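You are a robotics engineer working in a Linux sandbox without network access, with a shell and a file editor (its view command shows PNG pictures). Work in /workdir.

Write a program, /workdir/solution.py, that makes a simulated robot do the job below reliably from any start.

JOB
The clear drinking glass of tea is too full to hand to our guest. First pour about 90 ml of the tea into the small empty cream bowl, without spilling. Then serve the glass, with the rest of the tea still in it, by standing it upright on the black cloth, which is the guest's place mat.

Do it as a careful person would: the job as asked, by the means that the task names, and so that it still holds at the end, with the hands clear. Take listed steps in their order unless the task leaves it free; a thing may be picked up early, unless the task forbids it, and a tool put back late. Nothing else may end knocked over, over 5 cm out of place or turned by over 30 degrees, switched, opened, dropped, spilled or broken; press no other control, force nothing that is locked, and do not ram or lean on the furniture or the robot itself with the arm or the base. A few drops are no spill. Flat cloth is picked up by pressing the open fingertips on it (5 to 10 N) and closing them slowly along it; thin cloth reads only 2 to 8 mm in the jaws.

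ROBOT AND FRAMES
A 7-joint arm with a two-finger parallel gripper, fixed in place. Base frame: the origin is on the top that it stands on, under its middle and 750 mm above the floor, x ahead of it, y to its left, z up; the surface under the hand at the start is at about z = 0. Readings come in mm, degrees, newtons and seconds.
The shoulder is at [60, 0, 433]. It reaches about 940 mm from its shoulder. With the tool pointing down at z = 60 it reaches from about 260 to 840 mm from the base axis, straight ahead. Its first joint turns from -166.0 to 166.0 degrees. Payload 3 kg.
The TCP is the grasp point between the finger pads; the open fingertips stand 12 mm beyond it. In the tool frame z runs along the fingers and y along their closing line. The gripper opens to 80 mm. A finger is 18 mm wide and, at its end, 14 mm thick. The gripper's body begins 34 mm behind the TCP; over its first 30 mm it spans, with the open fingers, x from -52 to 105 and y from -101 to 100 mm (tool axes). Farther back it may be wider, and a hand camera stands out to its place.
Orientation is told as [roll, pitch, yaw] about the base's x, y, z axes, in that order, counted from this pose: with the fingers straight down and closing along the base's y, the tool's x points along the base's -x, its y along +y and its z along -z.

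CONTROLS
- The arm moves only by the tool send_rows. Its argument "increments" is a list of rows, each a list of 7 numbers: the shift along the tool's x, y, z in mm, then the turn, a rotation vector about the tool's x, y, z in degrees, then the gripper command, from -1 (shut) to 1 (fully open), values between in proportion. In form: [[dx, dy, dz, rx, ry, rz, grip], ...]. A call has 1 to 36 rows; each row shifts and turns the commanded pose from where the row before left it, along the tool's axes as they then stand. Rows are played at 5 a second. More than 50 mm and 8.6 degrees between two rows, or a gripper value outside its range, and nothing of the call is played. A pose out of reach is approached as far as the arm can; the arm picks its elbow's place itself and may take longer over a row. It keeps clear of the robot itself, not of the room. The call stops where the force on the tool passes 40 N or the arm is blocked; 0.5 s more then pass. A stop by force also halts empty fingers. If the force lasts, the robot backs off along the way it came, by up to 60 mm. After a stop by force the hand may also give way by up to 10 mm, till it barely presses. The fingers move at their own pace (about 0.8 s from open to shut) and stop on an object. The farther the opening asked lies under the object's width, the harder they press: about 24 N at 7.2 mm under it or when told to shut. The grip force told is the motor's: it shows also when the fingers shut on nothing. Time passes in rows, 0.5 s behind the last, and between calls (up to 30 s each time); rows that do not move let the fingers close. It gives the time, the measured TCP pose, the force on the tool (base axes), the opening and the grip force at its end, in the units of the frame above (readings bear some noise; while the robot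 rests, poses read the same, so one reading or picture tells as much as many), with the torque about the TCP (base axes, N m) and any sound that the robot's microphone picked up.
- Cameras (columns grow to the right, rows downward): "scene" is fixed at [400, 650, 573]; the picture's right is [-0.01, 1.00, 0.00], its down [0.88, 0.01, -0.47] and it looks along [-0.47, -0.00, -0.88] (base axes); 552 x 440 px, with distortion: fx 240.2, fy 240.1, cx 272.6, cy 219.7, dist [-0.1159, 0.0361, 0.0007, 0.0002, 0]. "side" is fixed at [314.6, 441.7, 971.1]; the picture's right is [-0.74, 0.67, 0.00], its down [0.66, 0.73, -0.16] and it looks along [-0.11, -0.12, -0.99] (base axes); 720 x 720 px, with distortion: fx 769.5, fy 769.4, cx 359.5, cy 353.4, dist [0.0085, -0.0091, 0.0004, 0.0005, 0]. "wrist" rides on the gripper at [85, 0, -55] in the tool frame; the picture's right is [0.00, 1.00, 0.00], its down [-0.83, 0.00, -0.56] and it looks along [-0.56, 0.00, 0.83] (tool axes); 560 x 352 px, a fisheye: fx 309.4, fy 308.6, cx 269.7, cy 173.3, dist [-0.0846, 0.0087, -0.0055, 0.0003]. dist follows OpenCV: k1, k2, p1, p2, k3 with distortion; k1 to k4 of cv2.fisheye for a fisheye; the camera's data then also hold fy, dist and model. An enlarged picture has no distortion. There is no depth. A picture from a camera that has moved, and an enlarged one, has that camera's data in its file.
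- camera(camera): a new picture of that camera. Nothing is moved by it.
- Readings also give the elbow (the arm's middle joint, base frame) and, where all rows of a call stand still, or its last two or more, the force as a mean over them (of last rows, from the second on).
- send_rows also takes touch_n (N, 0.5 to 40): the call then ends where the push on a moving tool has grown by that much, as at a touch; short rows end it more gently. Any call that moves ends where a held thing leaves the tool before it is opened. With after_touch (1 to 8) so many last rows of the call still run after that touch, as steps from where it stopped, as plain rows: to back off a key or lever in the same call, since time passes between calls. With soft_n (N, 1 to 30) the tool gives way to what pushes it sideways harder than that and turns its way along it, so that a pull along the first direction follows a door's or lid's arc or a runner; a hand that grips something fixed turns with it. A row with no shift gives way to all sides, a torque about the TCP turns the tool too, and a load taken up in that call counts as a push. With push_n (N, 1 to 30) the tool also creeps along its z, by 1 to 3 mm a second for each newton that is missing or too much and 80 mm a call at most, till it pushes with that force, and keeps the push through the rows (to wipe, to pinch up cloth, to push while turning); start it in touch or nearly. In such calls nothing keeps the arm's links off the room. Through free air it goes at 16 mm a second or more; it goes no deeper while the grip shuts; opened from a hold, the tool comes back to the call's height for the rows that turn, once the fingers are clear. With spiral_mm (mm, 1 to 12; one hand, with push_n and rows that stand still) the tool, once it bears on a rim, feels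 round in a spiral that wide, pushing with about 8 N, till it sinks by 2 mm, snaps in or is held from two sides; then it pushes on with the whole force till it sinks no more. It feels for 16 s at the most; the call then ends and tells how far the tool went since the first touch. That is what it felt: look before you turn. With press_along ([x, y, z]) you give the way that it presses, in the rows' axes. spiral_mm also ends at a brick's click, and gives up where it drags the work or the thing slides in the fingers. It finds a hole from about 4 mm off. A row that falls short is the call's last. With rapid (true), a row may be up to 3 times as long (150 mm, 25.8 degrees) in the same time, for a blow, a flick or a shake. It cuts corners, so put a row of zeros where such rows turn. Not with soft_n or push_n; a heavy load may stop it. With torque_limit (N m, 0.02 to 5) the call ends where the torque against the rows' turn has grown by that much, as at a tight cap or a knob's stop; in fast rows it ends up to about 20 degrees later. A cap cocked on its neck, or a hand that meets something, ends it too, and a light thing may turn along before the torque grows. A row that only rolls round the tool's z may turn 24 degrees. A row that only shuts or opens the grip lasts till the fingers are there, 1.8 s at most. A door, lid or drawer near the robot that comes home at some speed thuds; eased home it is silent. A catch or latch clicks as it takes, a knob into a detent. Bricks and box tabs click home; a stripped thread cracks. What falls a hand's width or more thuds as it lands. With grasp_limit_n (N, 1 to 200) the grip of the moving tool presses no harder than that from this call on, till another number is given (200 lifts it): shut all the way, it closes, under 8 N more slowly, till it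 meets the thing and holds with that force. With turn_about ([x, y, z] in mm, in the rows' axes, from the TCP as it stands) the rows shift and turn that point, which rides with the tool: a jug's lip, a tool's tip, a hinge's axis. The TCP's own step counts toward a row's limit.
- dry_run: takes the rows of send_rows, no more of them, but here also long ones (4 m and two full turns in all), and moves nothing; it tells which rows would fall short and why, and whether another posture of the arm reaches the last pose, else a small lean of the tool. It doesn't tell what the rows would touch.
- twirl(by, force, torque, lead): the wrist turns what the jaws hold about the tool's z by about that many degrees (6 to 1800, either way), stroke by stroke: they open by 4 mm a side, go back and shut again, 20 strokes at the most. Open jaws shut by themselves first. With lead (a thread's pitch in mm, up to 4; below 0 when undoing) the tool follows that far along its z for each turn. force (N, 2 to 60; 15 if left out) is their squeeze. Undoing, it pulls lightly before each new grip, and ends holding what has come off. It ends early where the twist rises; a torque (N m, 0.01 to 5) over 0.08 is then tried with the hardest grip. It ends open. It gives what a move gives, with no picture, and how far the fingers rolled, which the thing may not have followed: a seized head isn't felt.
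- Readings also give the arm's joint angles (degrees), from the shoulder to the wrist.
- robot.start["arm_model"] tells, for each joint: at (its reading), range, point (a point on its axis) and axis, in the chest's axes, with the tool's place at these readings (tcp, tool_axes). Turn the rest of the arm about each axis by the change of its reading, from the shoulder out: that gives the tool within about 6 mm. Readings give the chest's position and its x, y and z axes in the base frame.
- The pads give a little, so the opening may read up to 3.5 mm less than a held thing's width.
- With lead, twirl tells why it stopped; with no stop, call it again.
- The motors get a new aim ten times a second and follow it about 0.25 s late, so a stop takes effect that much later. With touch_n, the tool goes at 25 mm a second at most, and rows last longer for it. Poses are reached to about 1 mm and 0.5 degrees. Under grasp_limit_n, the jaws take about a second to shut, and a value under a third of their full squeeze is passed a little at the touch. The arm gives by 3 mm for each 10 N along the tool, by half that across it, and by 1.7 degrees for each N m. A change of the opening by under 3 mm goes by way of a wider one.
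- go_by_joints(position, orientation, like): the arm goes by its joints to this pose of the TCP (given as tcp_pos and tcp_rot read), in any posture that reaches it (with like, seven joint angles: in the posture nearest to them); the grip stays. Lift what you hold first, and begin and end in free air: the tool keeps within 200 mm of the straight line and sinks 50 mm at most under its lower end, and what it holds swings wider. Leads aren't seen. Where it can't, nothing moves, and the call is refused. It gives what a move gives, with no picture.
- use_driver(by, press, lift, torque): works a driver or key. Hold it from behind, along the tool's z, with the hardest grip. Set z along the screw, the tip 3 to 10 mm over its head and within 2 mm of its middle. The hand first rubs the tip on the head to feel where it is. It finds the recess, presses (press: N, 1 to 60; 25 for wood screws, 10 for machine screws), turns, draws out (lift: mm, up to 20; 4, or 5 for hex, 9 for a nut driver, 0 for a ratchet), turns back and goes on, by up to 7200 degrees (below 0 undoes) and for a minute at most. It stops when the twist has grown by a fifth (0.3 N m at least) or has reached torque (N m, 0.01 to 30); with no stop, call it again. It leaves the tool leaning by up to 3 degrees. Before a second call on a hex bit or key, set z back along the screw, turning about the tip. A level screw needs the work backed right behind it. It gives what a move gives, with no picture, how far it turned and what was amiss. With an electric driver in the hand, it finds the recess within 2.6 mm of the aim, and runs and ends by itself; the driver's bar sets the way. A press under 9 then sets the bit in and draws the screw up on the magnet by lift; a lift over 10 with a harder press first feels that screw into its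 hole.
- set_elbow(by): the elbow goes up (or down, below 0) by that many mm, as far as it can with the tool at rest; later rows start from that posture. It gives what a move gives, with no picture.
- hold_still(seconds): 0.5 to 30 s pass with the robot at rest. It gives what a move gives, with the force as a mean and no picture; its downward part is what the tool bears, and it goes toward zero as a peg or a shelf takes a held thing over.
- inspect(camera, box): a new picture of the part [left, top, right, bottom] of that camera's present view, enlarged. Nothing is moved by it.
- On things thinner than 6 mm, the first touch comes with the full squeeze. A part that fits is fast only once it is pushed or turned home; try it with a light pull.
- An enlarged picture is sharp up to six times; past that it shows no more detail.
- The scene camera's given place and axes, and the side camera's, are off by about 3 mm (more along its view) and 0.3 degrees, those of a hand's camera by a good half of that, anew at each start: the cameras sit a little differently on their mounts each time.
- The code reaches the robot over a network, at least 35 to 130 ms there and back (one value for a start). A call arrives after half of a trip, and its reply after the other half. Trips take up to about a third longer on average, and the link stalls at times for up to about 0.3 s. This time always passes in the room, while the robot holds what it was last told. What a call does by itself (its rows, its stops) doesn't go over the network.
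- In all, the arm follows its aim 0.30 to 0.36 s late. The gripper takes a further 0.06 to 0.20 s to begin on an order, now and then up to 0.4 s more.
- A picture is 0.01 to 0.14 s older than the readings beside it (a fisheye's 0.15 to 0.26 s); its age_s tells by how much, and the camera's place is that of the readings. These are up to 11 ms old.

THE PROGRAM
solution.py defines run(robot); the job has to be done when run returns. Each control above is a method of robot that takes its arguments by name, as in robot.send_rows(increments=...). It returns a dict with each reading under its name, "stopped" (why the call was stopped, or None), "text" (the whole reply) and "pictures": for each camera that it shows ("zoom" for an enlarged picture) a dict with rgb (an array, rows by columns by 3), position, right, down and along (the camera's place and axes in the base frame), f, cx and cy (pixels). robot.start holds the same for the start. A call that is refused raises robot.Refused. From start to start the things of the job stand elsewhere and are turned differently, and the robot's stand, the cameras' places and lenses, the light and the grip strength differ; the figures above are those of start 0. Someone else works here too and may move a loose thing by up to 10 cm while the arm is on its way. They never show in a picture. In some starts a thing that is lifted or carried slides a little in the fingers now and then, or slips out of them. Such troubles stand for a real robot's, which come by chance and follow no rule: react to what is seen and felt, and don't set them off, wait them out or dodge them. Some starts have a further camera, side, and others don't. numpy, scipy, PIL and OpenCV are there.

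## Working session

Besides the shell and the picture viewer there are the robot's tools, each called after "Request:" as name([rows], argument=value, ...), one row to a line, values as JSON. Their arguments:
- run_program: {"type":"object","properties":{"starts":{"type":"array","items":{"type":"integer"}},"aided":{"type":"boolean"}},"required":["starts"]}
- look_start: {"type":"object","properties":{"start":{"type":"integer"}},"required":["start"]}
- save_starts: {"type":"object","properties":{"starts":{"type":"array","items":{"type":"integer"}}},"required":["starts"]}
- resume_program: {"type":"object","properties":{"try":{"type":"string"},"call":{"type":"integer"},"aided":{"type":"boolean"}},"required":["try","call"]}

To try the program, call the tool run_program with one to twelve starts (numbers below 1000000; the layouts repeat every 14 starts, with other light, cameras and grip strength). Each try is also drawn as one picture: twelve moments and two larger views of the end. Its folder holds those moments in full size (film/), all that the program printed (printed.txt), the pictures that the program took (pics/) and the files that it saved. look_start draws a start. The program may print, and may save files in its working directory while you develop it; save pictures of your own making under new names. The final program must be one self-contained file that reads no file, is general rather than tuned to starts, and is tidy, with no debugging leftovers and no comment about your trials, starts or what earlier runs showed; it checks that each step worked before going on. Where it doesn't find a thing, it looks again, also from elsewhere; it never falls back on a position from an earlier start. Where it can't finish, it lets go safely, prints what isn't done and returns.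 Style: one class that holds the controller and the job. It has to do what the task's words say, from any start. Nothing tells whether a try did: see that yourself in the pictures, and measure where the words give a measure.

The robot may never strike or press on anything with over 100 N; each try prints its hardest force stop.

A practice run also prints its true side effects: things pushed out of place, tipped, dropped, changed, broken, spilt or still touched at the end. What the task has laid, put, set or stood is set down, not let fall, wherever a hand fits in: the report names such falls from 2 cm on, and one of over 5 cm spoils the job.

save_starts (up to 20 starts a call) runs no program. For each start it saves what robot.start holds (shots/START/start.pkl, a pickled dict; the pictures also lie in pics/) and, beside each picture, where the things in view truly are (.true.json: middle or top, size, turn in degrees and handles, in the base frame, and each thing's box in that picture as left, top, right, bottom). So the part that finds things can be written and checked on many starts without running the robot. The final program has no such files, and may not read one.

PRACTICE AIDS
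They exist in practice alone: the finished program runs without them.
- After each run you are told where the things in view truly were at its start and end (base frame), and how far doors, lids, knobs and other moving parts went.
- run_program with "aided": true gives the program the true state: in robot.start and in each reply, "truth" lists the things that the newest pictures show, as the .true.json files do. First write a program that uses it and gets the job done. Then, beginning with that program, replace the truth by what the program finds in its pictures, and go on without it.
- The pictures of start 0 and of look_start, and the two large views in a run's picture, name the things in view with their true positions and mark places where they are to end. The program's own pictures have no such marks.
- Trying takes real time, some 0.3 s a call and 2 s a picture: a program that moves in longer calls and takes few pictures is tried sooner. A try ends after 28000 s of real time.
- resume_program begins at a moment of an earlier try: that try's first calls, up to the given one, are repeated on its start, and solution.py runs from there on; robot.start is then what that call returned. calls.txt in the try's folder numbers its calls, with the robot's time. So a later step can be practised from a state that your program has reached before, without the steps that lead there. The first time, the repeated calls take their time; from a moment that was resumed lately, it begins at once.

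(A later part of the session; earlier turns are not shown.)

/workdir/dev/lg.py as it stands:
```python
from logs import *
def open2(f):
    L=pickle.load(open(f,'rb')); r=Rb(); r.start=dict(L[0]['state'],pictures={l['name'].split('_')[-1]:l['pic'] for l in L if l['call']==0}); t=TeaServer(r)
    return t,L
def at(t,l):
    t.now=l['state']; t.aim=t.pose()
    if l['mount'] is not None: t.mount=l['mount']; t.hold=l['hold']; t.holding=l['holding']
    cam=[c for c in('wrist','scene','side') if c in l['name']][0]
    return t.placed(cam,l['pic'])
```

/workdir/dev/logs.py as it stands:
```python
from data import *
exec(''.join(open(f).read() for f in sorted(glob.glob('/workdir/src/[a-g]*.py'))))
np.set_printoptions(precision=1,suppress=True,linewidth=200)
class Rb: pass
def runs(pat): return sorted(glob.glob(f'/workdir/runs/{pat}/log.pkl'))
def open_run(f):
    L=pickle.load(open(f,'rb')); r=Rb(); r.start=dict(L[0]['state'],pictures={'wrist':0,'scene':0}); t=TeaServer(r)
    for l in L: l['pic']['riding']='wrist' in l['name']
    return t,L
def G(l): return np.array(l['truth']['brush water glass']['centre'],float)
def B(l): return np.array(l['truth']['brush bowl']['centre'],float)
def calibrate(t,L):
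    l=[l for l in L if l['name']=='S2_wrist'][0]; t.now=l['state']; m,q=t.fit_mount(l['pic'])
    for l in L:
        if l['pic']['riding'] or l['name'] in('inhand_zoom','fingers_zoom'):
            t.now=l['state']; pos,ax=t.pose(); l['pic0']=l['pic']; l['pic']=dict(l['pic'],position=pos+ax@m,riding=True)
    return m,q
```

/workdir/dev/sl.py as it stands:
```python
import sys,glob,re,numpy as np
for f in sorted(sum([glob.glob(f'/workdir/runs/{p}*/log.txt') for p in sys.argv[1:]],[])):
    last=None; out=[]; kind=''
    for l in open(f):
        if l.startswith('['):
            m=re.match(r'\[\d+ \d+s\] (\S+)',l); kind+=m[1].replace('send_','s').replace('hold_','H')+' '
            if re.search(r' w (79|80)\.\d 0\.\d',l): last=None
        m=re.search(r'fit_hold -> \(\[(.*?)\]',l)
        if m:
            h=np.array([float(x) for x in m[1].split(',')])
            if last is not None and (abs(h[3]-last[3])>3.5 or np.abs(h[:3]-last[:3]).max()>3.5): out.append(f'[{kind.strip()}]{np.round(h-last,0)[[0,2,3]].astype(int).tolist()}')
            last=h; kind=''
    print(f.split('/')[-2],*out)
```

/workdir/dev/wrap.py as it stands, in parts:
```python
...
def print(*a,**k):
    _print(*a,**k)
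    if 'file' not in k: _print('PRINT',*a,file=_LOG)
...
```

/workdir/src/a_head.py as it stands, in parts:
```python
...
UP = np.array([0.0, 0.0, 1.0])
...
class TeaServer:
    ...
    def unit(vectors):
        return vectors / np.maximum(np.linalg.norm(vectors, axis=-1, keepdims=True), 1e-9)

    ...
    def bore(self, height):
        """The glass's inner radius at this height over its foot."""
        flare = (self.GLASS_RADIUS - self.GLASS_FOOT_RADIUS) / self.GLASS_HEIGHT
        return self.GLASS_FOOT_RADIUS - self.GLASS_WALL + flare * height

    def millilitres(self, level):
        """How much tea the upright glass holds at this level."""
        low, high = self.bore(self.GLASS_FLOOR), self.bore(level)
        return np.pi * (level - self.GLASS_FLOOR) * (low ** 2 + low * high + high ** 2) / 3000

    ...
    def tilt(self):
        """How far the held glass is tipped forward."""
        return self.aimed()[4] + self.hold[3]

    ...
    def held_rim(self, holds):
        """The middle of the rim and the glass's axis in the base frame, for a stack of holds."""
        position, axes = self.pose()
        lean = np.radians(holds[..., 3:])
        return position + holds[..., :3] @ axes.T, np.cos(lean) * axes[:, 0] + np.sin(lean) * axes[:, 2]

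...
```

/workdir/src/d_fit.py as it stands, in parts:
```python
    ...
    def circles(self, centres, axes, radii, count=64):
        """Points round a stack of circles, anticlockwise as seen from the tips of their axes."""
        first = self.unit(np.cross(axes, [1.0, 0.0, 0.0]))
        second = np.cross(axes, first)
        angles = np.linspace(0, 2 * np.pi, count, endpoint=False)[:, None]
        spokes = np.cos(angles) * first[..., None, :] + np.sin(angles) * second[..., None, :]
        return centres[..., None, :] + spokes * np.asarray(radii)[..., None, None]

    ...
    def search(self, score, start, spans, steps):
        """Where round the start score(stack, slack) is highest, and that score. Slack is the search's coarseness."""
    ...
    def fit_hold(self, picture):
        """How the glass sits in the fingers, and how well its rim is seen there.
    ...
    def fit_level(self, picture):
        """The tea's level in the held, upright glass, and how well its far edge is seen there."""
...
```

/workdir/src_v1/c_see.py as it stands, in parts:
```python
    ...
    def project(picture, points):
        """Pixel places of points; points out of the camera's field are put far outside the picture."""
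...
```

Request:
run_program(starts=[150,151,152,153,154,155,156,157,158,159], aided=true)

```text
start 150: the program ran to its end; ended at 196 s after 86 calls; force stops 0; side effects: none; picture: runs/016_start150/film.png
truly, at the start (base frame, mm): brush water glass middle [206.0, 750.0, 46.0], turned 118.0 degrees; brush bowl middle [378.0, 474.0, 23.0], turned 133.0 degrees; work cloth middle [51.0, 500.0, 1.0]; wash washi tape middle [-250.0, 446.0, 73.0], turned -123.0 degrees; blossom washi tape middle [-270.0, 450.0, 83.0], turned 53.0 degrees; narrow dotted washi tape middle [-241.0, 454.0, 63.0], turned 76.0 degrees; wide garden washi tape middle [-258.0, 542.0, 88.0], turned 25.0 degrees; wide cloud washi tape middle [-229.0, 565.0, 79.0], turned 63.0 degrees; pen case lid middle [-81.0, 500.0, 22.0], turned to -0.0 degrees (shut 0.0, open 115.0); glitter washi tape middle [-261.0, 431.0, 69.0], turned -23.0 degrees; wide leaf washi tape middle [-246.0, 481.0, 57.0], turned 55.0 degrees; wide moss washi tape middle [-239.0, 525.0, 59.0], turned 40.0 degrees; rosy sticker pack middle [-196.0, 353.0, 39.0], turned 0.0 degrees; narrow plain washi tape middle [-244.0, 498.0, 48.0], turned 2.0 degrees; landscape sticker pack middle [-203.0, 351.0, 38.0], turned 0.0 degrees; pen case middle [-81.0, 500.0, 7.0], turned 45.0 degrees
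truly, at the end (base frame, mm): brush water glass middle [23.0, 457.0, 47.0], turned -111.0 degrees; brush bowl middle [378.0, 474.0, 23.0], turned 133.0 degrees; work cloth middle [51.0, 499.0, 1.0]; pen case lid middle [-81.0, 500.0, 22.0], turned to -0.0 degrees (shut 0.0, open 115.0); pen case middle [-81.0, 500.0, 7.0], turned 45.0 degrees; eraser middle [-148.0, 543.0, 7.0], turned 63.0 degrees; mini glue bottle middle [-173.0, 503.0, 11.0], turned -21.0 degrees; mini memo pad middle [-166.0, 559.0, 6.0], turned 63.0 degrees; rosy sticker pack middle [-196.0, 353.0, 39.0], turned 0.0 degrees; memo block middle [-188.0, 483.0, 3.0], turned -29.0 degrees; memo flag pack middle [-189.0, 435.0, 1.0], turned -26.0 degrees; landscape sticker pack middle [-203.0, 351.0, 38.0], turned 0.0 degrees; pebble sticker pack middle [-198.0, 335.0, 33.0], turned 0.0 degrees; open-fronted desk box middle [-164.0, 640.0, 32.0], turned 44.0 degrees
truly, parts that move: pen case lid turns from 0 (shut) to 115 (open) degrees: -0 at the start, -0 to -0 on the way, -0 at the end; resin lamp switch slides from 0 (shut) to 12 (open) mm: 0 at the start, 0 to 0 on the way, 0 at the end; resin lamp drawer slides from 0 (shut) to 105 (open) mm: 0 at the start, 0 to 0 on the way, 0 at the end
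Setback: the hand was stopped in row 12: the held thing left the tool; the commanded pose is now the measured one.
Done: about 86 ml are in the bowl, and the glass stands on the cloth.

start 151: the program ran to its end; ended at 125 s after 51 calls; force stops 0; side effects: none; picture: runs/016_start151/film.png
truly, at the start (base frame, mm): brush water glass middle [359.0, 751.0, 46.0], turned -159.0 degrees; brush bowl middle [377.0, 392.0, 23.0], turned 133.0 degrees; work cloth middle [51.0, 500.0, 1.0]
truly, at the end (base frame, mm): brush water glass middle [40.0, 500.0, 47.0], turned -125.0 degrees; brush bowl middle [377.0, 392.0, 23.0], turned 133.0 degrees; work cloth middle [51.0, 500.0, 1.0]; pen case lid middle [-81.0, 500.0, 22.0], turned to -0.0 degrees (shut 0.0, open 115.0); pen case middle [-81.0, 500.0, 7.0], turned 45.0 degrees; rosy sticker pack middle [-196.0, 353.0, 39.0], turned 0.0 degrees; landscape sticker pack middle [-203.0, 351.0, 38.0], turned 0.0 degrees; pebble sticker pack middle [-198.0, 335.0, 33.0], turned 0.0 degrees; eraser middle [-148.0, 543.0, 7.0], turned 63.0 degrees; mini glue bottle middle [-173.0, 503.0, 11.0], turned -21.0 degrees; memo flag pack middle [-189.0, 435.0, 1.0], turned -26.0 degrees; bunny sticker book middle [-215.0, 357.0, 29.0], turned 0.0 degrees; memo block middle [-188.0, 483.0, 3.0], turned -29.0 degrees; vine sticker pack middle [-224.0, 370.0, 35.0], turned 0.0 degrees; checked sticker pack middle [-210.0, 294.0, 27.0], turned 0.0 degrees; toadstool sticker book middle [-214.0, 318.0, 26.0], turned 0.0 degrees
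truly, parts that move: resin lamp switch slides from 0 (shut) to 12 (open) mm: 0 at the start, 0 to 0 on the way, 0 at the end; resin lamp drawer slides from 0 (shut) to 105 (open) mm: 0 at the start, 0 to 0 on the way, 0 at the end; pen case lid turns from 0 (shut) to 115 (open) degrees: -0 at the start, -0 to -0 on the way, -0 at the end
Done: about 96 ml are in the bowl, and the glass stands on the cloth.

start 152: the program ran to its end; ended at 121 s after 51 calls; force stops 0; side effects: none; picture: runs/016_start152/film.png
truly, at the start (base frame, mm): brush water glass middle [318.0, 827.0, 46.0], turned -71.0 degrees; brush bowl middle [374.0, 373.0, 23.0], turned 164.0 degrees; work cloth middle [51.0, 500.0, 1.0]; pen case lid middle [-81.0, 500.0, 22.0], turned to -0.0 degrees (shut 0.0, open 115.0); pen case middle [-81.0, 500.0, 7.0], turned 45.0 degrees
truly, at the end (base frame, mm): brush water glass middle [22.0, 499.0, 47.0], turned -27.0 degrees; brush bowl middle [374.0, 373.0, 23.0], turned 164.0 degrees; work cloth middle [51.0, 500.0, 1.0]; pen case lid middle [-81.0, 500.0, 22.0], turned to -0.0 degrees (shut 0.0, open 115.0); pen case middle [-81.0, 500.0, 7.0], turned 45.0 degrees; rosy sticker pack middle [-196.0, 353.0, 39.0], turned 0.0 degrees; landscape sticker pack middle [-203.0, 351.0, 38.0], turned 0.0 degrees; pebble sticker pack middle [-198.0, 335.0, 33.0], turned 0.0 degrees; eraser middle [-148.0, 543.0, 7.0], turned 63.0 degrees; mini glue bottle middle [-173.0, 503.0, 11.0], turned -21.0 degrees; memo flag pack middle [-189.0, 435.0, 1.0], turned -26.0 degrees; bunny sticker book middle [-215.0, 357.0, 29.0], turned 0.0 degrees; memo block middle [-188.0, 483.0, 3.0], turned -29.0 degrees; vine sticker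 pack middle [-224.0, 370.0, 35.0], turned 0.0 degrees; toadstool sticker book middle [-214.0, 318.0, 26.0], turned 0.0 degrees; checked sticker pack middle [-210.0, 294.0, 27.0], turned 0.0 degrees
truly, parts that move: pen case lid turns from 0 (shut) to 115 (open) degrees: -0 at the start, -0 to -0 on the way, -0 at the end; resin lamp switch slides from 0 (shut) to 12 (open) mm: 0 at the start, 0 to 0 on the way, 0 at the end; resin lamp drawer slides from 0 (shut) to 105 (open) mm: 0 at the start, 0 to 0 on the way, 0 at the end
Done: about 94 ml are in the bowl, and the glass stands on the cloth.

start 153: the program ran to its end; ended at 122 s after 51 calls; force stops 0; side effects: none; picture: runs/016_start153/film.png
truly, at the start (base frame, mm): brush water glass middle [825.0, -412.0, 46.0], turned -78.0 degrees; brush bowl middle [448.0, -491.0, 23.0], turned 146.0 degrees; work cloth middle [500.0, -121.0, 1.0]
truly, at the end (base frame, mm): brush water glass middle [478.0, -122.0, 47.0], turned -43.0 degrees; brush bowl middle [448.0, -491.0, 23.0], turned 146.0 degrees; work cloth middle [500.0, -121.0, 1.0]; pen case lid middle [500.0, 11.0, 22.0], turned to -0.0 degrees (shut 0.0, open 115.0); pen case middle [500.0, 11.0, 7.0], turned -45.0 degrees; rosy sticker pack middle [353.0, 125.0, 39.0], turned -90.0 degrees; pebble sticker pack middle [335.0, 127.0, 33.0], turned -90.0 degrees; landscape sticker pack middle [351.0, 133.0, 38.0], turned -90.0 degrees; bunny sticker book middle [357.0, 144.0, 29.0], turned -90.0 degrees; checked sticker pack middle [294.0, 139.0, 27.0], turned -90.0 degrees; toadstool sticker book middle [318.0, 144.0, 26.0], turned -90.0 degrees; memo flag pack middle [435.0, 118.0, 1.0], turned -116.0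 degrees; star sticker book middle [301.0, 144.0, 25.0], turned -90.0 degrees; vine sticker pack middle [370.0, 154.0, 35.0], turned -90.0 degrees; bunny sticker pack middle [318.0, 153.0, 34.0], turned -90.0 degrees; eraser middle [543.0, 78.0, 7.0], turned -27.0 degrees
truly, parts that move: resin lamp switch slides from 0 (shut) to 12 (open) mm: 0 at the start, 0 to 0 on the way, 0 at the end; resin lamp drawer slides from 0 (shut) to 105 (open) mm: 0 at the start, 0 to 0 on the way, 0 at the end; pen case lid turns from 0 (shut) to 115 (open) degrees: -0 at the start, -0 to -0 on the way, -0 at the end
Done: about 93 ml are in the bowl, and the glass stands on the cloth.

start 154: the program ran to its end; ended at 124 s after 51 calls; force stops 0; side effects: none; picture: runs/016_start154/film.png
truly, at the start (base frame, mm): brush water glass middle [302.0, 616.0, 46.0], turned 122.0 degrees; brush bowl middle [354.0, 350.0, 23.0], turned 77.0 degrees; work cloth middle [51.0, 500.0, 1.0]; rosy sticker pack middle [-196.0, 353.0, 39.0], turned 0.0 degrees; wash washi tape middle [-250.0, 446.0, 73.0], turned -123.0 degrees; landscape sticker pack middle [-203.0, 351.0, 38.0], turned 0.0 degrees; blossom washi tape middle [-270.0, 450.0, 83.0], turned 53.0 degrees; narrow dotted washi tape middle [-241.0, 454.0, 63.0], turned 76.0 degrees; glitter washi tape middle [-261.0, 431.0, 69.0], turned -23.0 degrees; pebble sticker pack middle [-198.0, 335.0, 33.0], turned 0.0 degrees; vine sticker pack middle [-224.0, 370.0, 35.0], turned 0.0 degrees; bunny sticker book middle [-215.0, 357.0, 29.0], turned 0.0 degrees; dot sticker pack middle [-238.0, 371.0, 37.0], turned 0.0 degrees; pen case lid middle [-81.0, 500.0, 22.0], turned to -0.0 degrees (shut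 0.0, open 115.0); bear sticker book middle [-215.0, 336.0, 27.0], turned 0.0 degrees; thank-you sticker pack middle [-239.0, 337.0, 38.0], turned 0.0 degrees
truly, at the end (base frame, mm): brush water glass middle [60.0, 501.0, 47.0], turned 123.0 degrees; brush bowl middle [354.0, 350.0, 23.0], turned 77.0 degrees; work cloth middle [51.0, 500.0, 1.0]; pen case lid middle [-81.0, 500.0, 22.0], turned to -0.0 degrees (shut 0.0, open 115.0); pen case middle [-81.0, 500.0, 7.0], turned 45.0 degrees; rosy sticker pack middle [-196.0, 353.0, 39.0], turned 0.0 degrees; landscape sticker pack middle [-203.0, 351.0, 38.0], turned 0.0 degrees; pebble sticker pack middle [-198.0, 335.0, 33.0], turned 0.0 degrees; eraser middle [-148.0, 543.0, 7.0], turned 63.0 degrees; mini glue bottle middle [-173.0, 503.0, 11.0], turned -21.0 degrees; memo flag pack middle [-189.0, 435.0, 1.0], turned -26.0 degrees; bunny sticker book middle [-215.0, 357.0, 29.0], turned 0.0 degrees; bear sticker book middle [-215.0, 336.0, 27.0], turned 0.0 degrees; memo block middle [-188.0, 483.0, 3.0], turned -29.0 degrees; vine sticker pack middle [-224.0, 370.0, 35.0], turned 0.0 degrees; checked sticker pack middle [-210.0, 294.0, 27.0], turned 0.0 degrees
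truly, parts that move: pen case lid turns from 0 (shut) to 115 (open) degrees: -0 at the start, -0 to -0 on the way, -0 at the end; resin lamp switch slides from 0 (shut) to 12 (open) mm: 0 at the start, 0 to 0 on the way, 0 at the end; resin lamp drawer slides from 0 (shut) to 105 (open) mm: 0 at the start, 0 to 0 on the way, 0 at the end
Done: about 99 ml are in the bowl, and the glass stands on the cloth.

start 155: the program ran to its end; ended at 340 s after 124 calls; force stops 0; side effects: none; picture: runs/016_start155/film.png
truly, at the start (base frame, mm): brush water glass middle [313.0, 746.0, 46.0], turned 131.0 degrees; brush bowl middle [210.0, 363.0, 23.0], turned -134.0 degrees; work cloth middle [51.0, 500.0, 1.0]
truly, at the end (base frame, mm): brush water glass middle [102.0, 560.0, 47.0], turned -168.0 degrees; brush bowl middle [210.0, 363.0, 23.0], turned -134.0 degrees; work cloth middle [51.0, 500.0, 1.0]; pen case lid middle [-81.0, 500.0, 22.0], turned to -0.0 degrees (shut 0.0, open 115.0); pen case middle [-81.0, 500.0, 7.0], turned 45.0 degrees; sponge middle [188.0, 873.0, 16.0]
truly, parts that move: resin lamp switch slides from 0 (shut) to 12 (open) mm: 0 at the start, 0 to 0 on the way, 0 at the end; resin lamp drawer slides from 0 (shut) to 105 (open) mm: 0 at the start, 0 to 0 on the way, 0 at the end; pen case lid turns from 0 (shut) to 115 (open) degrees: -0 at the start, -0 to -0 on the way, -0 at the end
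Setback: the hand was stopped in row 11: the held thing left the tool; the commanded pose is now the measured one.
Setback: the glass has slid too far in the fingers.
Done: about 83 ml are in the bowl, and the glass stands on the cloth.

start 156: the program ran to its end; ended at 147 s after 52 calls; force stops 0; side effects: none; picture: runs/016_start156/film.png
truly, at the start (base frame, mm): brush water glass middle [388.0, 670.0, 46.0], turned 156.0 degrees; brush bowl middle [363.0, 409.0, 23.0], turned 81.0 degrees; work cloth middle [122.0, 499.0, 1.0]; pen case lid middle [-11.0, 500.0, 22.0], turned to -0.0 degrees (shut 0.0, open 115.0); pen case middle [-11.0, 500.0, 7.0], turned 45.0 degrees; rosy sticker pack middle [-125.0, 353.0, 39.0], turned 0.0 degrees; landscape sticker pack middle [-133.0, 351.0, 38.0], turned 0.0 degrees; pebble sticker pack middle [-127.0, 335.0, 33.0], turned 0.0 degrees; eraser middle [-77.0, 543.0, 7.0], turned 63.0 degrees; bunny sticker book middle [-144.0, 357.0, 29.0], turned 0.0 degrees
truly, at the end (base frame, mm): brush water glass middle [102.0, 499.0, 47.0], turned 153.0 degrees; brush bowl middle [363.0, 409.0, 23.0], turned 81.0 degrees; work cloth middle [122.0, 499.0, 1.0]; pen case lid middle [-10.0, 500.0, 22.0], turned to -0.0 degrees (shut 0.0, open 115.0); pen case middle [-11.0, 500.0, 7.0], turned 45.0 degrees; rosy sticker pack middle [-125.0, 353.0, 39.0], turned 0.0 degrees; landscape sticker pack middle [-133.0, 351.0, 38.0], turned 0.0 degrees; pebble sticker pack middle [-127.0, 335.0, 33.0], turned 0.0 degrees; eraser middle [-77.0, 543.0, 7.0], turned 63.0 degrees; bunny sticker book middle [-144.0, 357.0, 29.0], turned 0.0 degrees; memo flag pack middle [-118.0, 435.0, 1.0], turned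 -26.0 degrees; mini glue bottle middle [-102.0, 503.0, 11.0], turned -21.0 degrees; vine sticker pack middle [-154.0, 370.0, 35.0], turned 0.0 degrees; checked sticker pack middle [-139.0, 294.0, 27.0], turned 0.0 degrees; toadstool sticker book middle [-144.0, 318.0, 26.0], turned 0.0 degrees; star sticker book middle [-144.0, 301.0, 25.0], turned 0.0 degrees
truly, parts that move: pen case lid turns from 0 (shut) to 115 (open) degrees: -0 at the start, -0 to -0 on the way, -0 at the end; resin lamp switch slides from 0 (shut) to 12 (open) mm: 0 at the start, 0 to 0 on the way, 0 at the end; resin lamp drawer slides from 0 (shut) to 105 (open) mm: 0 at the start, 0 to 0 on the way, 0 at the end
Done: about 86 ml are in the bowl, and the glass stands on the cloth.

start 157: the program ran to its end; ended at 191 s after 82 calls; force stops 0; side effects: none; picture: runs/016_start157/film.png
truly, at the start (base frame, mm): brush water glass middle [335.0, 701.0, 46.0], turned 37.0 degrees; brush bowl middle [378.0, 470.0, 23.0], turned 110.0 degrees; work cloth middle [51.0, 500.0, 1.0]
truly, at the end (base frame, mm): brush water glass middle [21.0, 461.0, 47.0], turned 174.0 degrees; brush bowl middle [378.0, 470.0, 23.0], turned 110.0 degrees; work cloth middle [51.0, 499.0, 1.0]; pen case lid middle [-81.0, 500.0, 22.0], turned to -0.0 degrees (shut 0.0, open 115.0); pen case middle [-81.0, 500.0, 7.0], turned 45.0 degrees; eraser middle [-148.0, 543.0, 7.0], turned 63.0 degrees; mini glue bottle middle [-173.0, 503.0, 11.0], turned -21.0 degrees; mini memo pad middle [-166.0, 559.0, 6.0], turned 63.0 degrees; rosy sticker pack middle [-196.0, 353.0, 39.0], turned 0.0 degrees; memo block middle [-188.0, 483.0, 3.0], turned -29.0 degrees; memo flag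 pack middle [-189.0, 435.0, 1.0], turned -26.0 degrees; landscape sticker pack middle [-203.0, 351.0, 38.0], turned 0.0 degrees; open-fronted desk box middle [-164.0, 640.0, 32.0], turned 44.0 degrees; pebble sticker pack middle [-198.0, 335.0, 33.0], turned 0.0 degrees
truly, parts that move: resin lamp switch slides from 0 (shut) to 12 (open) mm: 0 at the start, 0 to 0 on the way, 0 at the end; pen case lid turns from 0 (shut) to 115 (open) degrees: -0 at the start, -0 to -0 on the way, -0 at the end; resin lamp drawer slides from 0 (shut) to 105 (open) mm: 0 at the start, 0 to 0 on the way, 0 at the end
Setback: the glass has slid too far in the fingers.
Done: about 99 ml are in the bowl, and the glass stands on the cloth.

start 158: the program ran to its end; ended at 116 s after 53 calls; force stops 0; side effects: none; picture: runs/016_start158/film.png
truly, at the start (base frame, mm): brush water glass middle [288.0, 715.0, 46.0], turned -140.0 degrees; brush bowl middle [256.0, 400.0, 23.0], turned 143.0 degrees; work cloth middle [51.0, 500.0, 1.0]; pen case lid middle [-81.0, 500.0, 22.0], turned to -0.0 degrees (shut 0.0, open 115.0); pen case middle [-81.0, 500.0, 7.0], turned 45.0 degrees; rosy sticker pack middle [-196.0, 353.0, 39.0], turned 0.0 degrees; eraser middle [-148.0, 543.0, 7.0], turned 63.0 degrees; wash washi tape middle [-250.0, 446.0, 73.0], turned -123.0 degrees; landscape sticker pack middle [-203.0, 351.0, 38.0], turned 0.0 degrees; mini glue bottle middle [-173.0, 503.0, 11.0], turned -21.0 degrees; wide cloud washi tape middle [-229.0, 565.0, 79.0], turned 63.0 degrees; pebble sticker pack middle [-198.0, 335.0, 33.0], turned 0.0 degrees; memo flag pack middle [-189.0, 435.0, 1.0], turned -26.0 degrees; memo block middle [-188.0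, 483.0, 3.0], turned -29.0 degrees; wide leaf washi tape middle [-246.0, 481.0, 57.0], turned 55.0 degrees; blossom washi tape middle [-270.0, 450.0, 83.0], turned 53.0 degrees
truly, at the end (base frame, mm): brush water glass middle [1.0, 476.0, 47.0], turned -95.0 degrees; brush bowl middle [256.0, 400.0, 23.0], turned 143.0 degrees; work cloth middle [51.0, 500.0, 1.0]; pen case lid middle [-81.0, 500.0, 22.0], turned to -0.0 degrees (shut 0.0, open 115.0); pen case middle [-81.0, 500.0, 7.0], turned 45.0 degrees; rosy sticker pack middle [-196.0, 353.0, 39.0], turned 0.0 degrees; landscape sticker pack middle [-203.0, 351.0, 38.0], turned 0.0 degrees; pebble sticker pack middle [-198.0, 335.0, 33.0], turned 0.0 degrees; bunny sticker book middle [-215.0, 357.0, 29.0], turned 0.0 degrees; eraser middle [-148.0, 543.0, 7.0], turned 63.0 degrees; memo flag pack middle [-189.0, 435.0, 1.0], turned -26.0 degrees; bear sticker book middle [-215.0, 336.0, 27.0], turned 0.0 degrees; vine sticker pack middle [-224.0, 370.0, 35.0], turned 0.0 degrees; checked sticker pack middle [-210.0, 294.0, 27.0], turned 0.0 degrees; mini glue bottle middle [-173.0, 503.0, 11.0], turned -21.0 degrees; toadstool sticker book middle [-214.0, 318.0, 26.0], turned 0.0 degrees
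truly, parts that move: pen case lid turns from 0 (shut) to 115 (open) degrees: -0 at the start, -0 to -0 on the way, -0 at the end; resin lamp switch slides from 0 (shut) to 12 (open) mm: 0 at the start, 0 to 0 on the way, 0 at the end; resin lamp drawer slides from 0 (shut) to 105 (open) mm: 0 at the start, 0 to 0 on the way, 0 at the end
Done: about 91 ml are in the bowl, and the glass stands on the cloth.

start 159: the program ran to its end; ended at 183 s after 85 calls; force stops 0; side effects: none; picture: runs/016_start159/film.png
truly, at the start (base frame, mm): brush water glass middle [349.0, 765.0, 46.0], turned -83.0 degrees; brush bowl middle [335.0, 433.0, 23.0], turned -29.0 degrees; work cloth middle [86.0, 535.0, 1.0]; pen case lid middle [-46.0, 535.0, 22.0], turned to -0.0 degrees (shut 0.0, open 115.0)
truly, at the end (base frame, mm): brush water glass middle [138.0, 538.0, 47.0], turned 0.0 degrees; brush bowl middle [335.0, 433.0, 23.0], turned -29.0 degrees; work cloth middle [86.0, 535.0, 1.0]; pen case lid middle [-46.0, 535.0, 22.0], turned to -0.0 degrees (shut 0.0, open 115.0); pen case middle [-46.0, 535.0, 7.0], turned 45.0 degrees; rosy sticker pack middle [-161.0, 388.0, 39.0], turned 0.0 degrees; landscape sticker pack middle [-168.0, 386.0, 38.0], turned 0.0 degrees; pebble sticker pack middle [-162.0, 370.0, 33.0], turned 0.0 degrees; bunny sticker book middle [-179.0, 392.0, 29.0], turned 0.0 degrees; vine sticker pack middle [-189.0, 406.0, 35.0], turned 0.0 degrees; narrow dotted washi tape middle [-205.0, 490.0, 63.0], turned 76.0 degrees; wash washi tape middle [-215.0, 481.0, 73.0], turned -123.0 degrees; memo flag pack middle [-154.0, 471.0, 1.0], turned -26.0 degrees; toadstool sticker book middle [-179.0, 353.0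, 26.0], turned 0.0 degrees; bunny sticker pack middle [-188.0, 353.0, 34.0], turned 0.0 degrees; checked sticker pack middle [-174.0, 330.0, 27.0], turned 0.0 degrees
truly, parts that move: pen case lid turns from 0 (shut) to 115 (open) degrees: -0 at the start, -0 to -0 on the way, -0 at the end; resin lamp switch slides from 0 (shut) to 12 (open) mm: 0 at the start, 0 to 0 on the way, 0 at the end; resin lamp drawer slides from 0 (shut) to 105 (open) mm: 0 at the start, 0 to 0 on the way, 0 at the end
Setback: the hand was stopped in row 16: the held thing left the tool; the commanded pose is now the measured one.
Done: about 82 ml are in the bowl, and the glass stands on the cloth.
```

```bash
cd /workdir; cat > dev/sm.py <<'E'
import sys,glob,re
for f in sorted(sum([glob.glob(f'/workdir/runs/{p}*/log.txt') for p in sys.argv[1:]],[])):
    L=open(f).read().split('\n'); out=[]; last=None; w=None; tip=False; lv=None
    for i,l in enumerate(L):
        m=re.search(r'fit_hold -> \(\[(.*?)\], (.*?)\)(?:.*tilt (\S+) true (\S+))?',l)
        if m:
            last=[float(x) for x in m[1].split(',')]; tr=(m[3],m[4])
            if tip: out.append(f'after x{last[0]:.0f} z{last[2]:.0f} l{last[3]:.1f}'); tip=False
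        if 'brim_tilt' in l and 'fit_hold' in L[i-1]:
            out.append(f'TIP x{last[0]:.0f} z{last[2]:.0f} l{last[3]:.1f} ({tr[0]}/{tr[1]}) b{l.split()[-1]}'); tip=True
        m=re.search(r'load -> .* ml (\S+)',l)
        if m: w=m[1]
        m=re.search(r'fit_level -> \(.*?, (.*?)\) .* ml (\S+)',l)
        if m: lv=(m[2],m[1])
        m=re.search(r'gauge -> (\S+)',l)
        if m: out.append(f'V{float(m[1]):.0f}/l{float(lv[0]):.0f}q{lv[1]}/w{float(w):.0f}')
        if ('MOVED' in l and ('brush' in l or 'cloth' in l)) or 'REFUSED' in l: out.append(l.strip()[:90])
        if l.startswith('PRINT'): out.append('<'+l[6:40]+'>')
    print(f.split('/')[-2][9:],' | '.join(out))
E
python dev/sm.py 016; python dev/st.py 016; python dev/sl.py 016
```

```text
150 V189/l190q0.75/w189 | <Setback: the hand was stopped in r> | V184/l182q0.63/w193 | TIP x46 z-2 l-14.0 (25.4/25) b57.56 | after x46 z-1 l-16.1 | V103/l105q0.75/w97 | <Done: about 86 ml are in the bowl,>
151 V188/l189q0.65/w186 | TIP x45 z-2 l-15.2 (24.7/26) b57.76 | after x45 z-1 l-14.6 | V93/l93q0.82/w93 | <Done: about 96 ml are in the bowl,>
152 V188/l189q0.62/w182 | TIP x44 z-2 l-14.7 (24.6/25) b57.85 | after x44 z-1 l-14.2 | V94/l94q0.75/w96 | <Done: about 94 ml are in the bowl,>
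153 V188/l186q0.70/w196 | TIP x43 z6 l-12.4 (24.1/24) b57.86 | after x43 z6 l-12.1 | V95/l94q0.75/w98 | <Done: about 93 ml are in the bowl,>
154 V192/l191q0.47/w197 | TIP x44 z-3 l-15.8 (22.9/25) b57.07 | after x45 z-2 l-14.3 | V93/l94q0.69/w92 | <Done: about 99 ml are in the bowl,>
155 <Setback: the hand was stopped in r> | V190/l183q0.60/w190 | <Setback: the glass has slid too fa> | V184/l183q0.61/w186 | TIP x38 z4 l-13.4 (25.4/25) b57.54 | after x35 z2 l-25.3 | V107/l70q0.58/w107 | <Done: about 83 ml are in the bowl,>
156 V189/l189q0.54/w188 | TIP x44 z-1 l-16.1 (24.6/25) b57.64 | after x45 z1 l-14.5 | V103/l96q0.75/w103 | <Done: about 86 ml are in the bowl,>
157 <Setback: the glass has slid too fa> | V190/l189q0.80/w194 | TIP x45 z-1 l-15.7 (24.1/26) b57.51 | after x45 z0 l-13.8 | V91/l90q0.74/w96 | <Done: about 99 ml are in the bowl,>
158 V186/l186q0.61/w184 | TIP x44 z1 l-14.0 (24.5/25) b58.26 | after x43 z1 l-16.1 | V95/l96q0.74/w94 | <Done: about 91 ml are in the bowl,>
159 V188/l187q0.55/w192 | <Setback: the hand was stopped in r> | V180/l177q0.57/w194 | TIP x39 z1 l-16.3 (24.0/24) b57.80 | after x39 z-1 l-20.4 | V106/l106q0.83/w103 | <Done: about 82 ml are in the bowl,>
z400 19 q [0.06 0.07 0.09 0.2  0.52 0.52] err [  5.6 118.8 132.  177.6 210.3]
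z260 15 q [0.71 0.74 0.74 0.75 0.76 0.76] err [1.2 1.4 1.5 1.6 1.9]
z140 15 q [0.62 0.64 0.64 0.65 0.67 0.67] err [0.8 0.9 1.  1.4 1.4]
z47_a 15 q [0.49 0.5  0.51 0.51 0.52 0.52] err [0.8 0.8 0.9 0.9 1.1]
z47_b 15 q [0.49 0.54 0.58 0.6  0.61 0.61] err [1.  1.  1.  1.2 1.8]
after 19 q [0.06 0.1  0.1  0.15 0.51 0.54] err [  7.7 112.3 118.7 172.9 194.3]
P2 11 q [0.99 0.99 0.99 0.99 0.99 0.99] err [1.5 1.8 2.  2.2 2.6]
P3 11 q [0.99 0.99 0.99 1.   1.   1.  ] err [1.2 1.4 1.6 1.6 2.1]
hold q [0.39 0.41 0.55 0.58 0.61 0.62 0.63 0.64] err mean [0.58 0.22 1.2 ] sd [0.41 0.38 1.09]
tilt est-true [ 0.2 -0.5  0.4 -0.4 -1.2 -1.3 -0.3  0.1 -0.4  0.8  0.7  0.1  0.2 -0.6
 -2.1 -1.5 -0.5 -0.2  0.8 -0.3  0.4  0.1  0.  -0.4 -0.8 -1.6 -1.9 -1.4
 -0.4 -0.5 -0.1  1.   0. ] -0.35151515151515145
016_start150
016_start151
016_start152
016_start153 [s27][0, 4, 1]
016_start154
016_start155 [H s24][-3, 6, 0] [s5][-1, 4, 0] [s24][-2, 4, 3] [s5][-4, 1, -3] [s12 s5 s10][-3, -3, -12] [H s2 s12][0, 5, 13]
016_start156 [H s14][1, 4, 4]
016_start157 [s11][-46, 17, 2]
016_start158 [s14][-1, 5, 3]
016_start159 [s5][-5, 2, -2] [s12 s5 s10][0, -2, -4]
```

```bash
cd /workdir; grep -h -e fit_level -e load runs/016_start15[0569]/log.txt; cat > dev/t_l2.py <<'E'
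import sys; sys.path.insert(0,'dev')
from lg import *
ims=[]
for a in sys.argv[1:]:
    run,call=a.split(':'); t,L=open2(glob.glob(f'runs/{run}/log.pkl')[0])
    l=[l for l in L if l['call']==int(call)][0]; p=at(t,l); t.holding=True
    h,q=t.fit_hold(p); t.hold=h; lv,ql=t.fit_level(p); print(a,h,q,t.millilitres(lv),ql,t.tilt(),l['truth']['brush water glass']['tilt'])
    k=1.5
    im=cv2.resize((255*(p['rgb'][...,::-1]/255.)**0.7).astype(np.uint8),None,fx=k,fy=k,interpolation=cv2.INTER_CUBIC)
    rim,axis=t.held_rim(h)
    ring=t.circles(rim,axis,t.GLASS_RIM_RADIUS); tangent=np.roll(ring,-1,-2)-np.roll(ring,1,-2); bead=t.BEAD_RADIUS*t.unit(np.cross(tangent,p['position']-ring))
    for u,v in t.project(p,ring+bead): cv2.circle(im,(int(k*u+.5),int(k*v+.5)),1,(0,255,0),-1)
    for u,v in t.project(p,t.circles(rim+(lv-t.GLASS_RIM_HEIGHT)*axis,UP,t.bore(lv))): cv2.circle(im,(int(k*u+.5),int(k*v+.5)),1,(255,255,0),-1)
    ims.append(im[90:,125:690])
while len(ims)%3: ims.append(0*ims[0])
cv2.imwrite('dev/m.png',np.vstack([np.hstack(ims[i:i+3]) for i in range(0,len(ims),3)]))
E
```

```text
    #24 load -> 4.48  ml 188.6
    #25 fit_level -> (62.54, 0.75)  ml 189.7
    #58 load -> 4.52  ml 192.7
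    #59 fit_level -> (60.50, 0.63)  ml 181.8
    #70 load -> 3.58  ml 96.8
    #71 fit_level -> (39.95, 0.75)  ml 104.8
    #53 load -> 4.62  ml 202.9
    #54 fit_level -> (60.70, 0.60)  ml 182.6
    #55 load -> 4.49  ml 189.6
    #95 load -> 4.45  ml 185.5
    #96 fit_level -> (60.88, 0.61)  ml 183.3
    #107 load -> 3.65  ml 104.0
    #108 fit_level -> (30.41, 0.58)  ml 70.4
    #109 load -> 3.68  ml 107.0
    #24 load -> 4.47  ml 187.6
    #25 fit_level -> (62.47, 0.54)  ml 189.4
    #36 load -> 3.79  ml 118.2
    #37 fit_level -> (37.62, 0.75)  ml 96.3
    #38 load -> 3.64  ml 103.0
    #24 load -> 4.51  ml 191.6
    #25 fit_level -> (61.95, 0.55)  ml 187.4
    #58 load -> 4.53  ml 193.7
    #59 fit_level -> (59.26, 0.57)  ml 177.1
    #70 load -> 3.64  ml 103.0
    #71 fit_level -> (40.42, 0.83)  ml 106.5
```

```bash
cd /workdir; python dev/t_l2.py 016_start150:25 016_start150:59 016_start159:59 016_start155:54 016_start155:108 016_start159:25 016_start154:31 016_start157:62 016_start156:37; grep -n brim_tilt -B1 runs/016_start15[47]/log.txt | cut -c1-150
```

```text
016_start150:25 [ 45.6   0.2  -0.8 -14.1] 0.88074565 189.71732291412624 0.754939 -0.19002034995278372 0
016_start150:59 [ 45.5   0.3  -1.8 -14.7] 0.98096937 181.83261958647478 0.6263432 0.30980365072743865 1
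016_start159:59 [ 44.9   0.3  -0.6 -13.6] 0.8982532 177.0608830758832 0.5732334 0.1596765592162388 0
016_start155:54 [ 45.3   0.1  -1.8 -14.8] 0.8160012 182.60373509438216 0.60169065 -0.15053217024397014 1
016_start155:108 [ 35.3  -0.2   1.4 -25.2] 0.40610814 70.4259570012596 0.5779204 -11.780963980830169 1
016_start159:25 [ 44.7   0.5  -1.  -13.5] 0.8531919 187.4325361018925 0.55226743 0.2887062472476547 0
016_start154:31 [ 44.5   0.2  -2.9 -15.8] 0.89174044 200.84366855201475 0.5714863 22.88961675720565 25
runs/016_start154/log.txt-27-    #25 gauge -> 192.07 
runs/016_start154/log.txt:28:    #25 brim_tilt -> 38.84 
--
runs/016_start154/log.txt-37-    #31 fit_hold -> ([44.5, 0.2, -2.9, -15.8], 0.89)  err [0.7, -0.1, -0.0] tilt 22.9 true 25
runs/016_start154/log.txt:38:    #31 brim_tilt -> 57.07 
--
runs/016_start157/log.txt-57-    #55 gauge -> 189.77 
runs/016_start157/log.txt:58:    #55 brim_tilt -> 39.42 
--
runs/016_start157/log.txt-67-    #61 fit_hold -> ([44.6, 0.3, -1.1, -15.7], 0.83)  err [0.8, 0.3, 0.6] tilt 24.1 true 26
runs/016_start157/log.txt:68:    #61 brim_tilt -> 57.51 Traceback (most recent call last):
  File "/workdir/dev/t_l2.py", line 6, in <module>
    l=[l for l in L if l['call']==int(call)][0]; p=at(t,l); t.holding=True
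      ~~~~~~~~~~~~~~~~~~~~~~~~~~~~~~~~~~~~~~^^^
IndexError: list index out of range
```

View /workdir/dev/m.png

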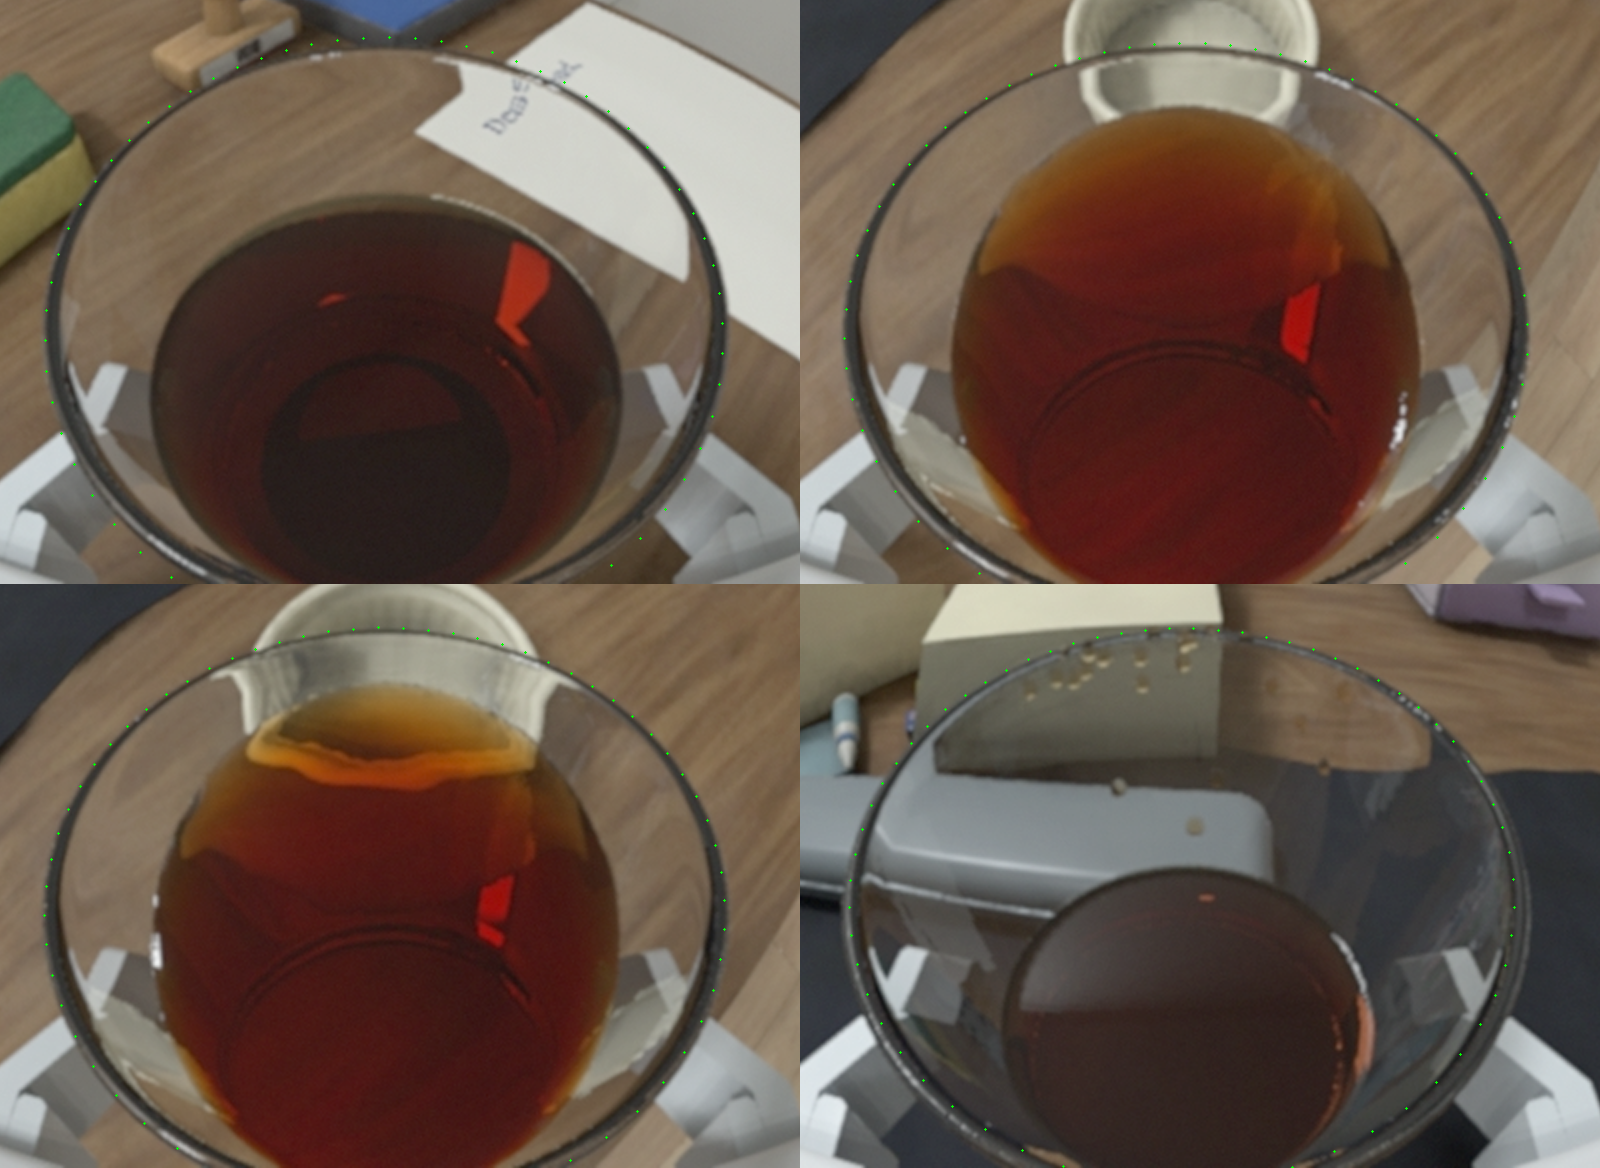

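```bash
cd /workdir; python dev/t_l2.py 016_start150:25 016_start150:59 016_start159:59 016_start155:54 016_start155:108 016_start159:25 016_start154:31 016_start157:61 016_start156:37
```

```text
016_start150:25 [ 45.6   0.2  -0.8 -14.1] 0.88074565 189.71732291412624 0.754939 -0.19002034995278372 0
016_start150:59 [ 45.5   0.3  -1.8 -14.7] 0.98096937 181.83261958647478 0.6263432 0.30980365072743865 1
016_start159:59 [ 44.9   0.3  -0.6 -13.6] 0.8982532 177.0608830758832 0.5732334 0.1596765592162388 0
016_start155:54 [ 45.3   0.1  -1.8 -14.8] 0.8160012 182.60373509438216 0.60169065 -0.15053217024397014 1
016_start155:108 [ 35.3  -0.2   1.4 -25.2] 0.40610814 70.4259570012596 0.5779204 -11.780963980830169 1
016_start159:25 [ 44.7   0.5  -1.  -13.5] 0.8531919 187.4325361018925 0.55226743 0.2887062472476547 0
016_start154:31 [ 44.5   0.2  -2.9 -15.8] 0.89174044 200.84366855201475 0.5714863 22.88961675720565 25
016_start157:61 [ 44.6   0.3  -1.1 -15.7] 0.8326187 199.5750519494115 0.556285 24.11982833413984 26
016_start156:37 [ 44.1   0.1   0.4 -17.2] 0.6217639 96.32374865259703 0.7472794 -1.2403699526195808 1
```

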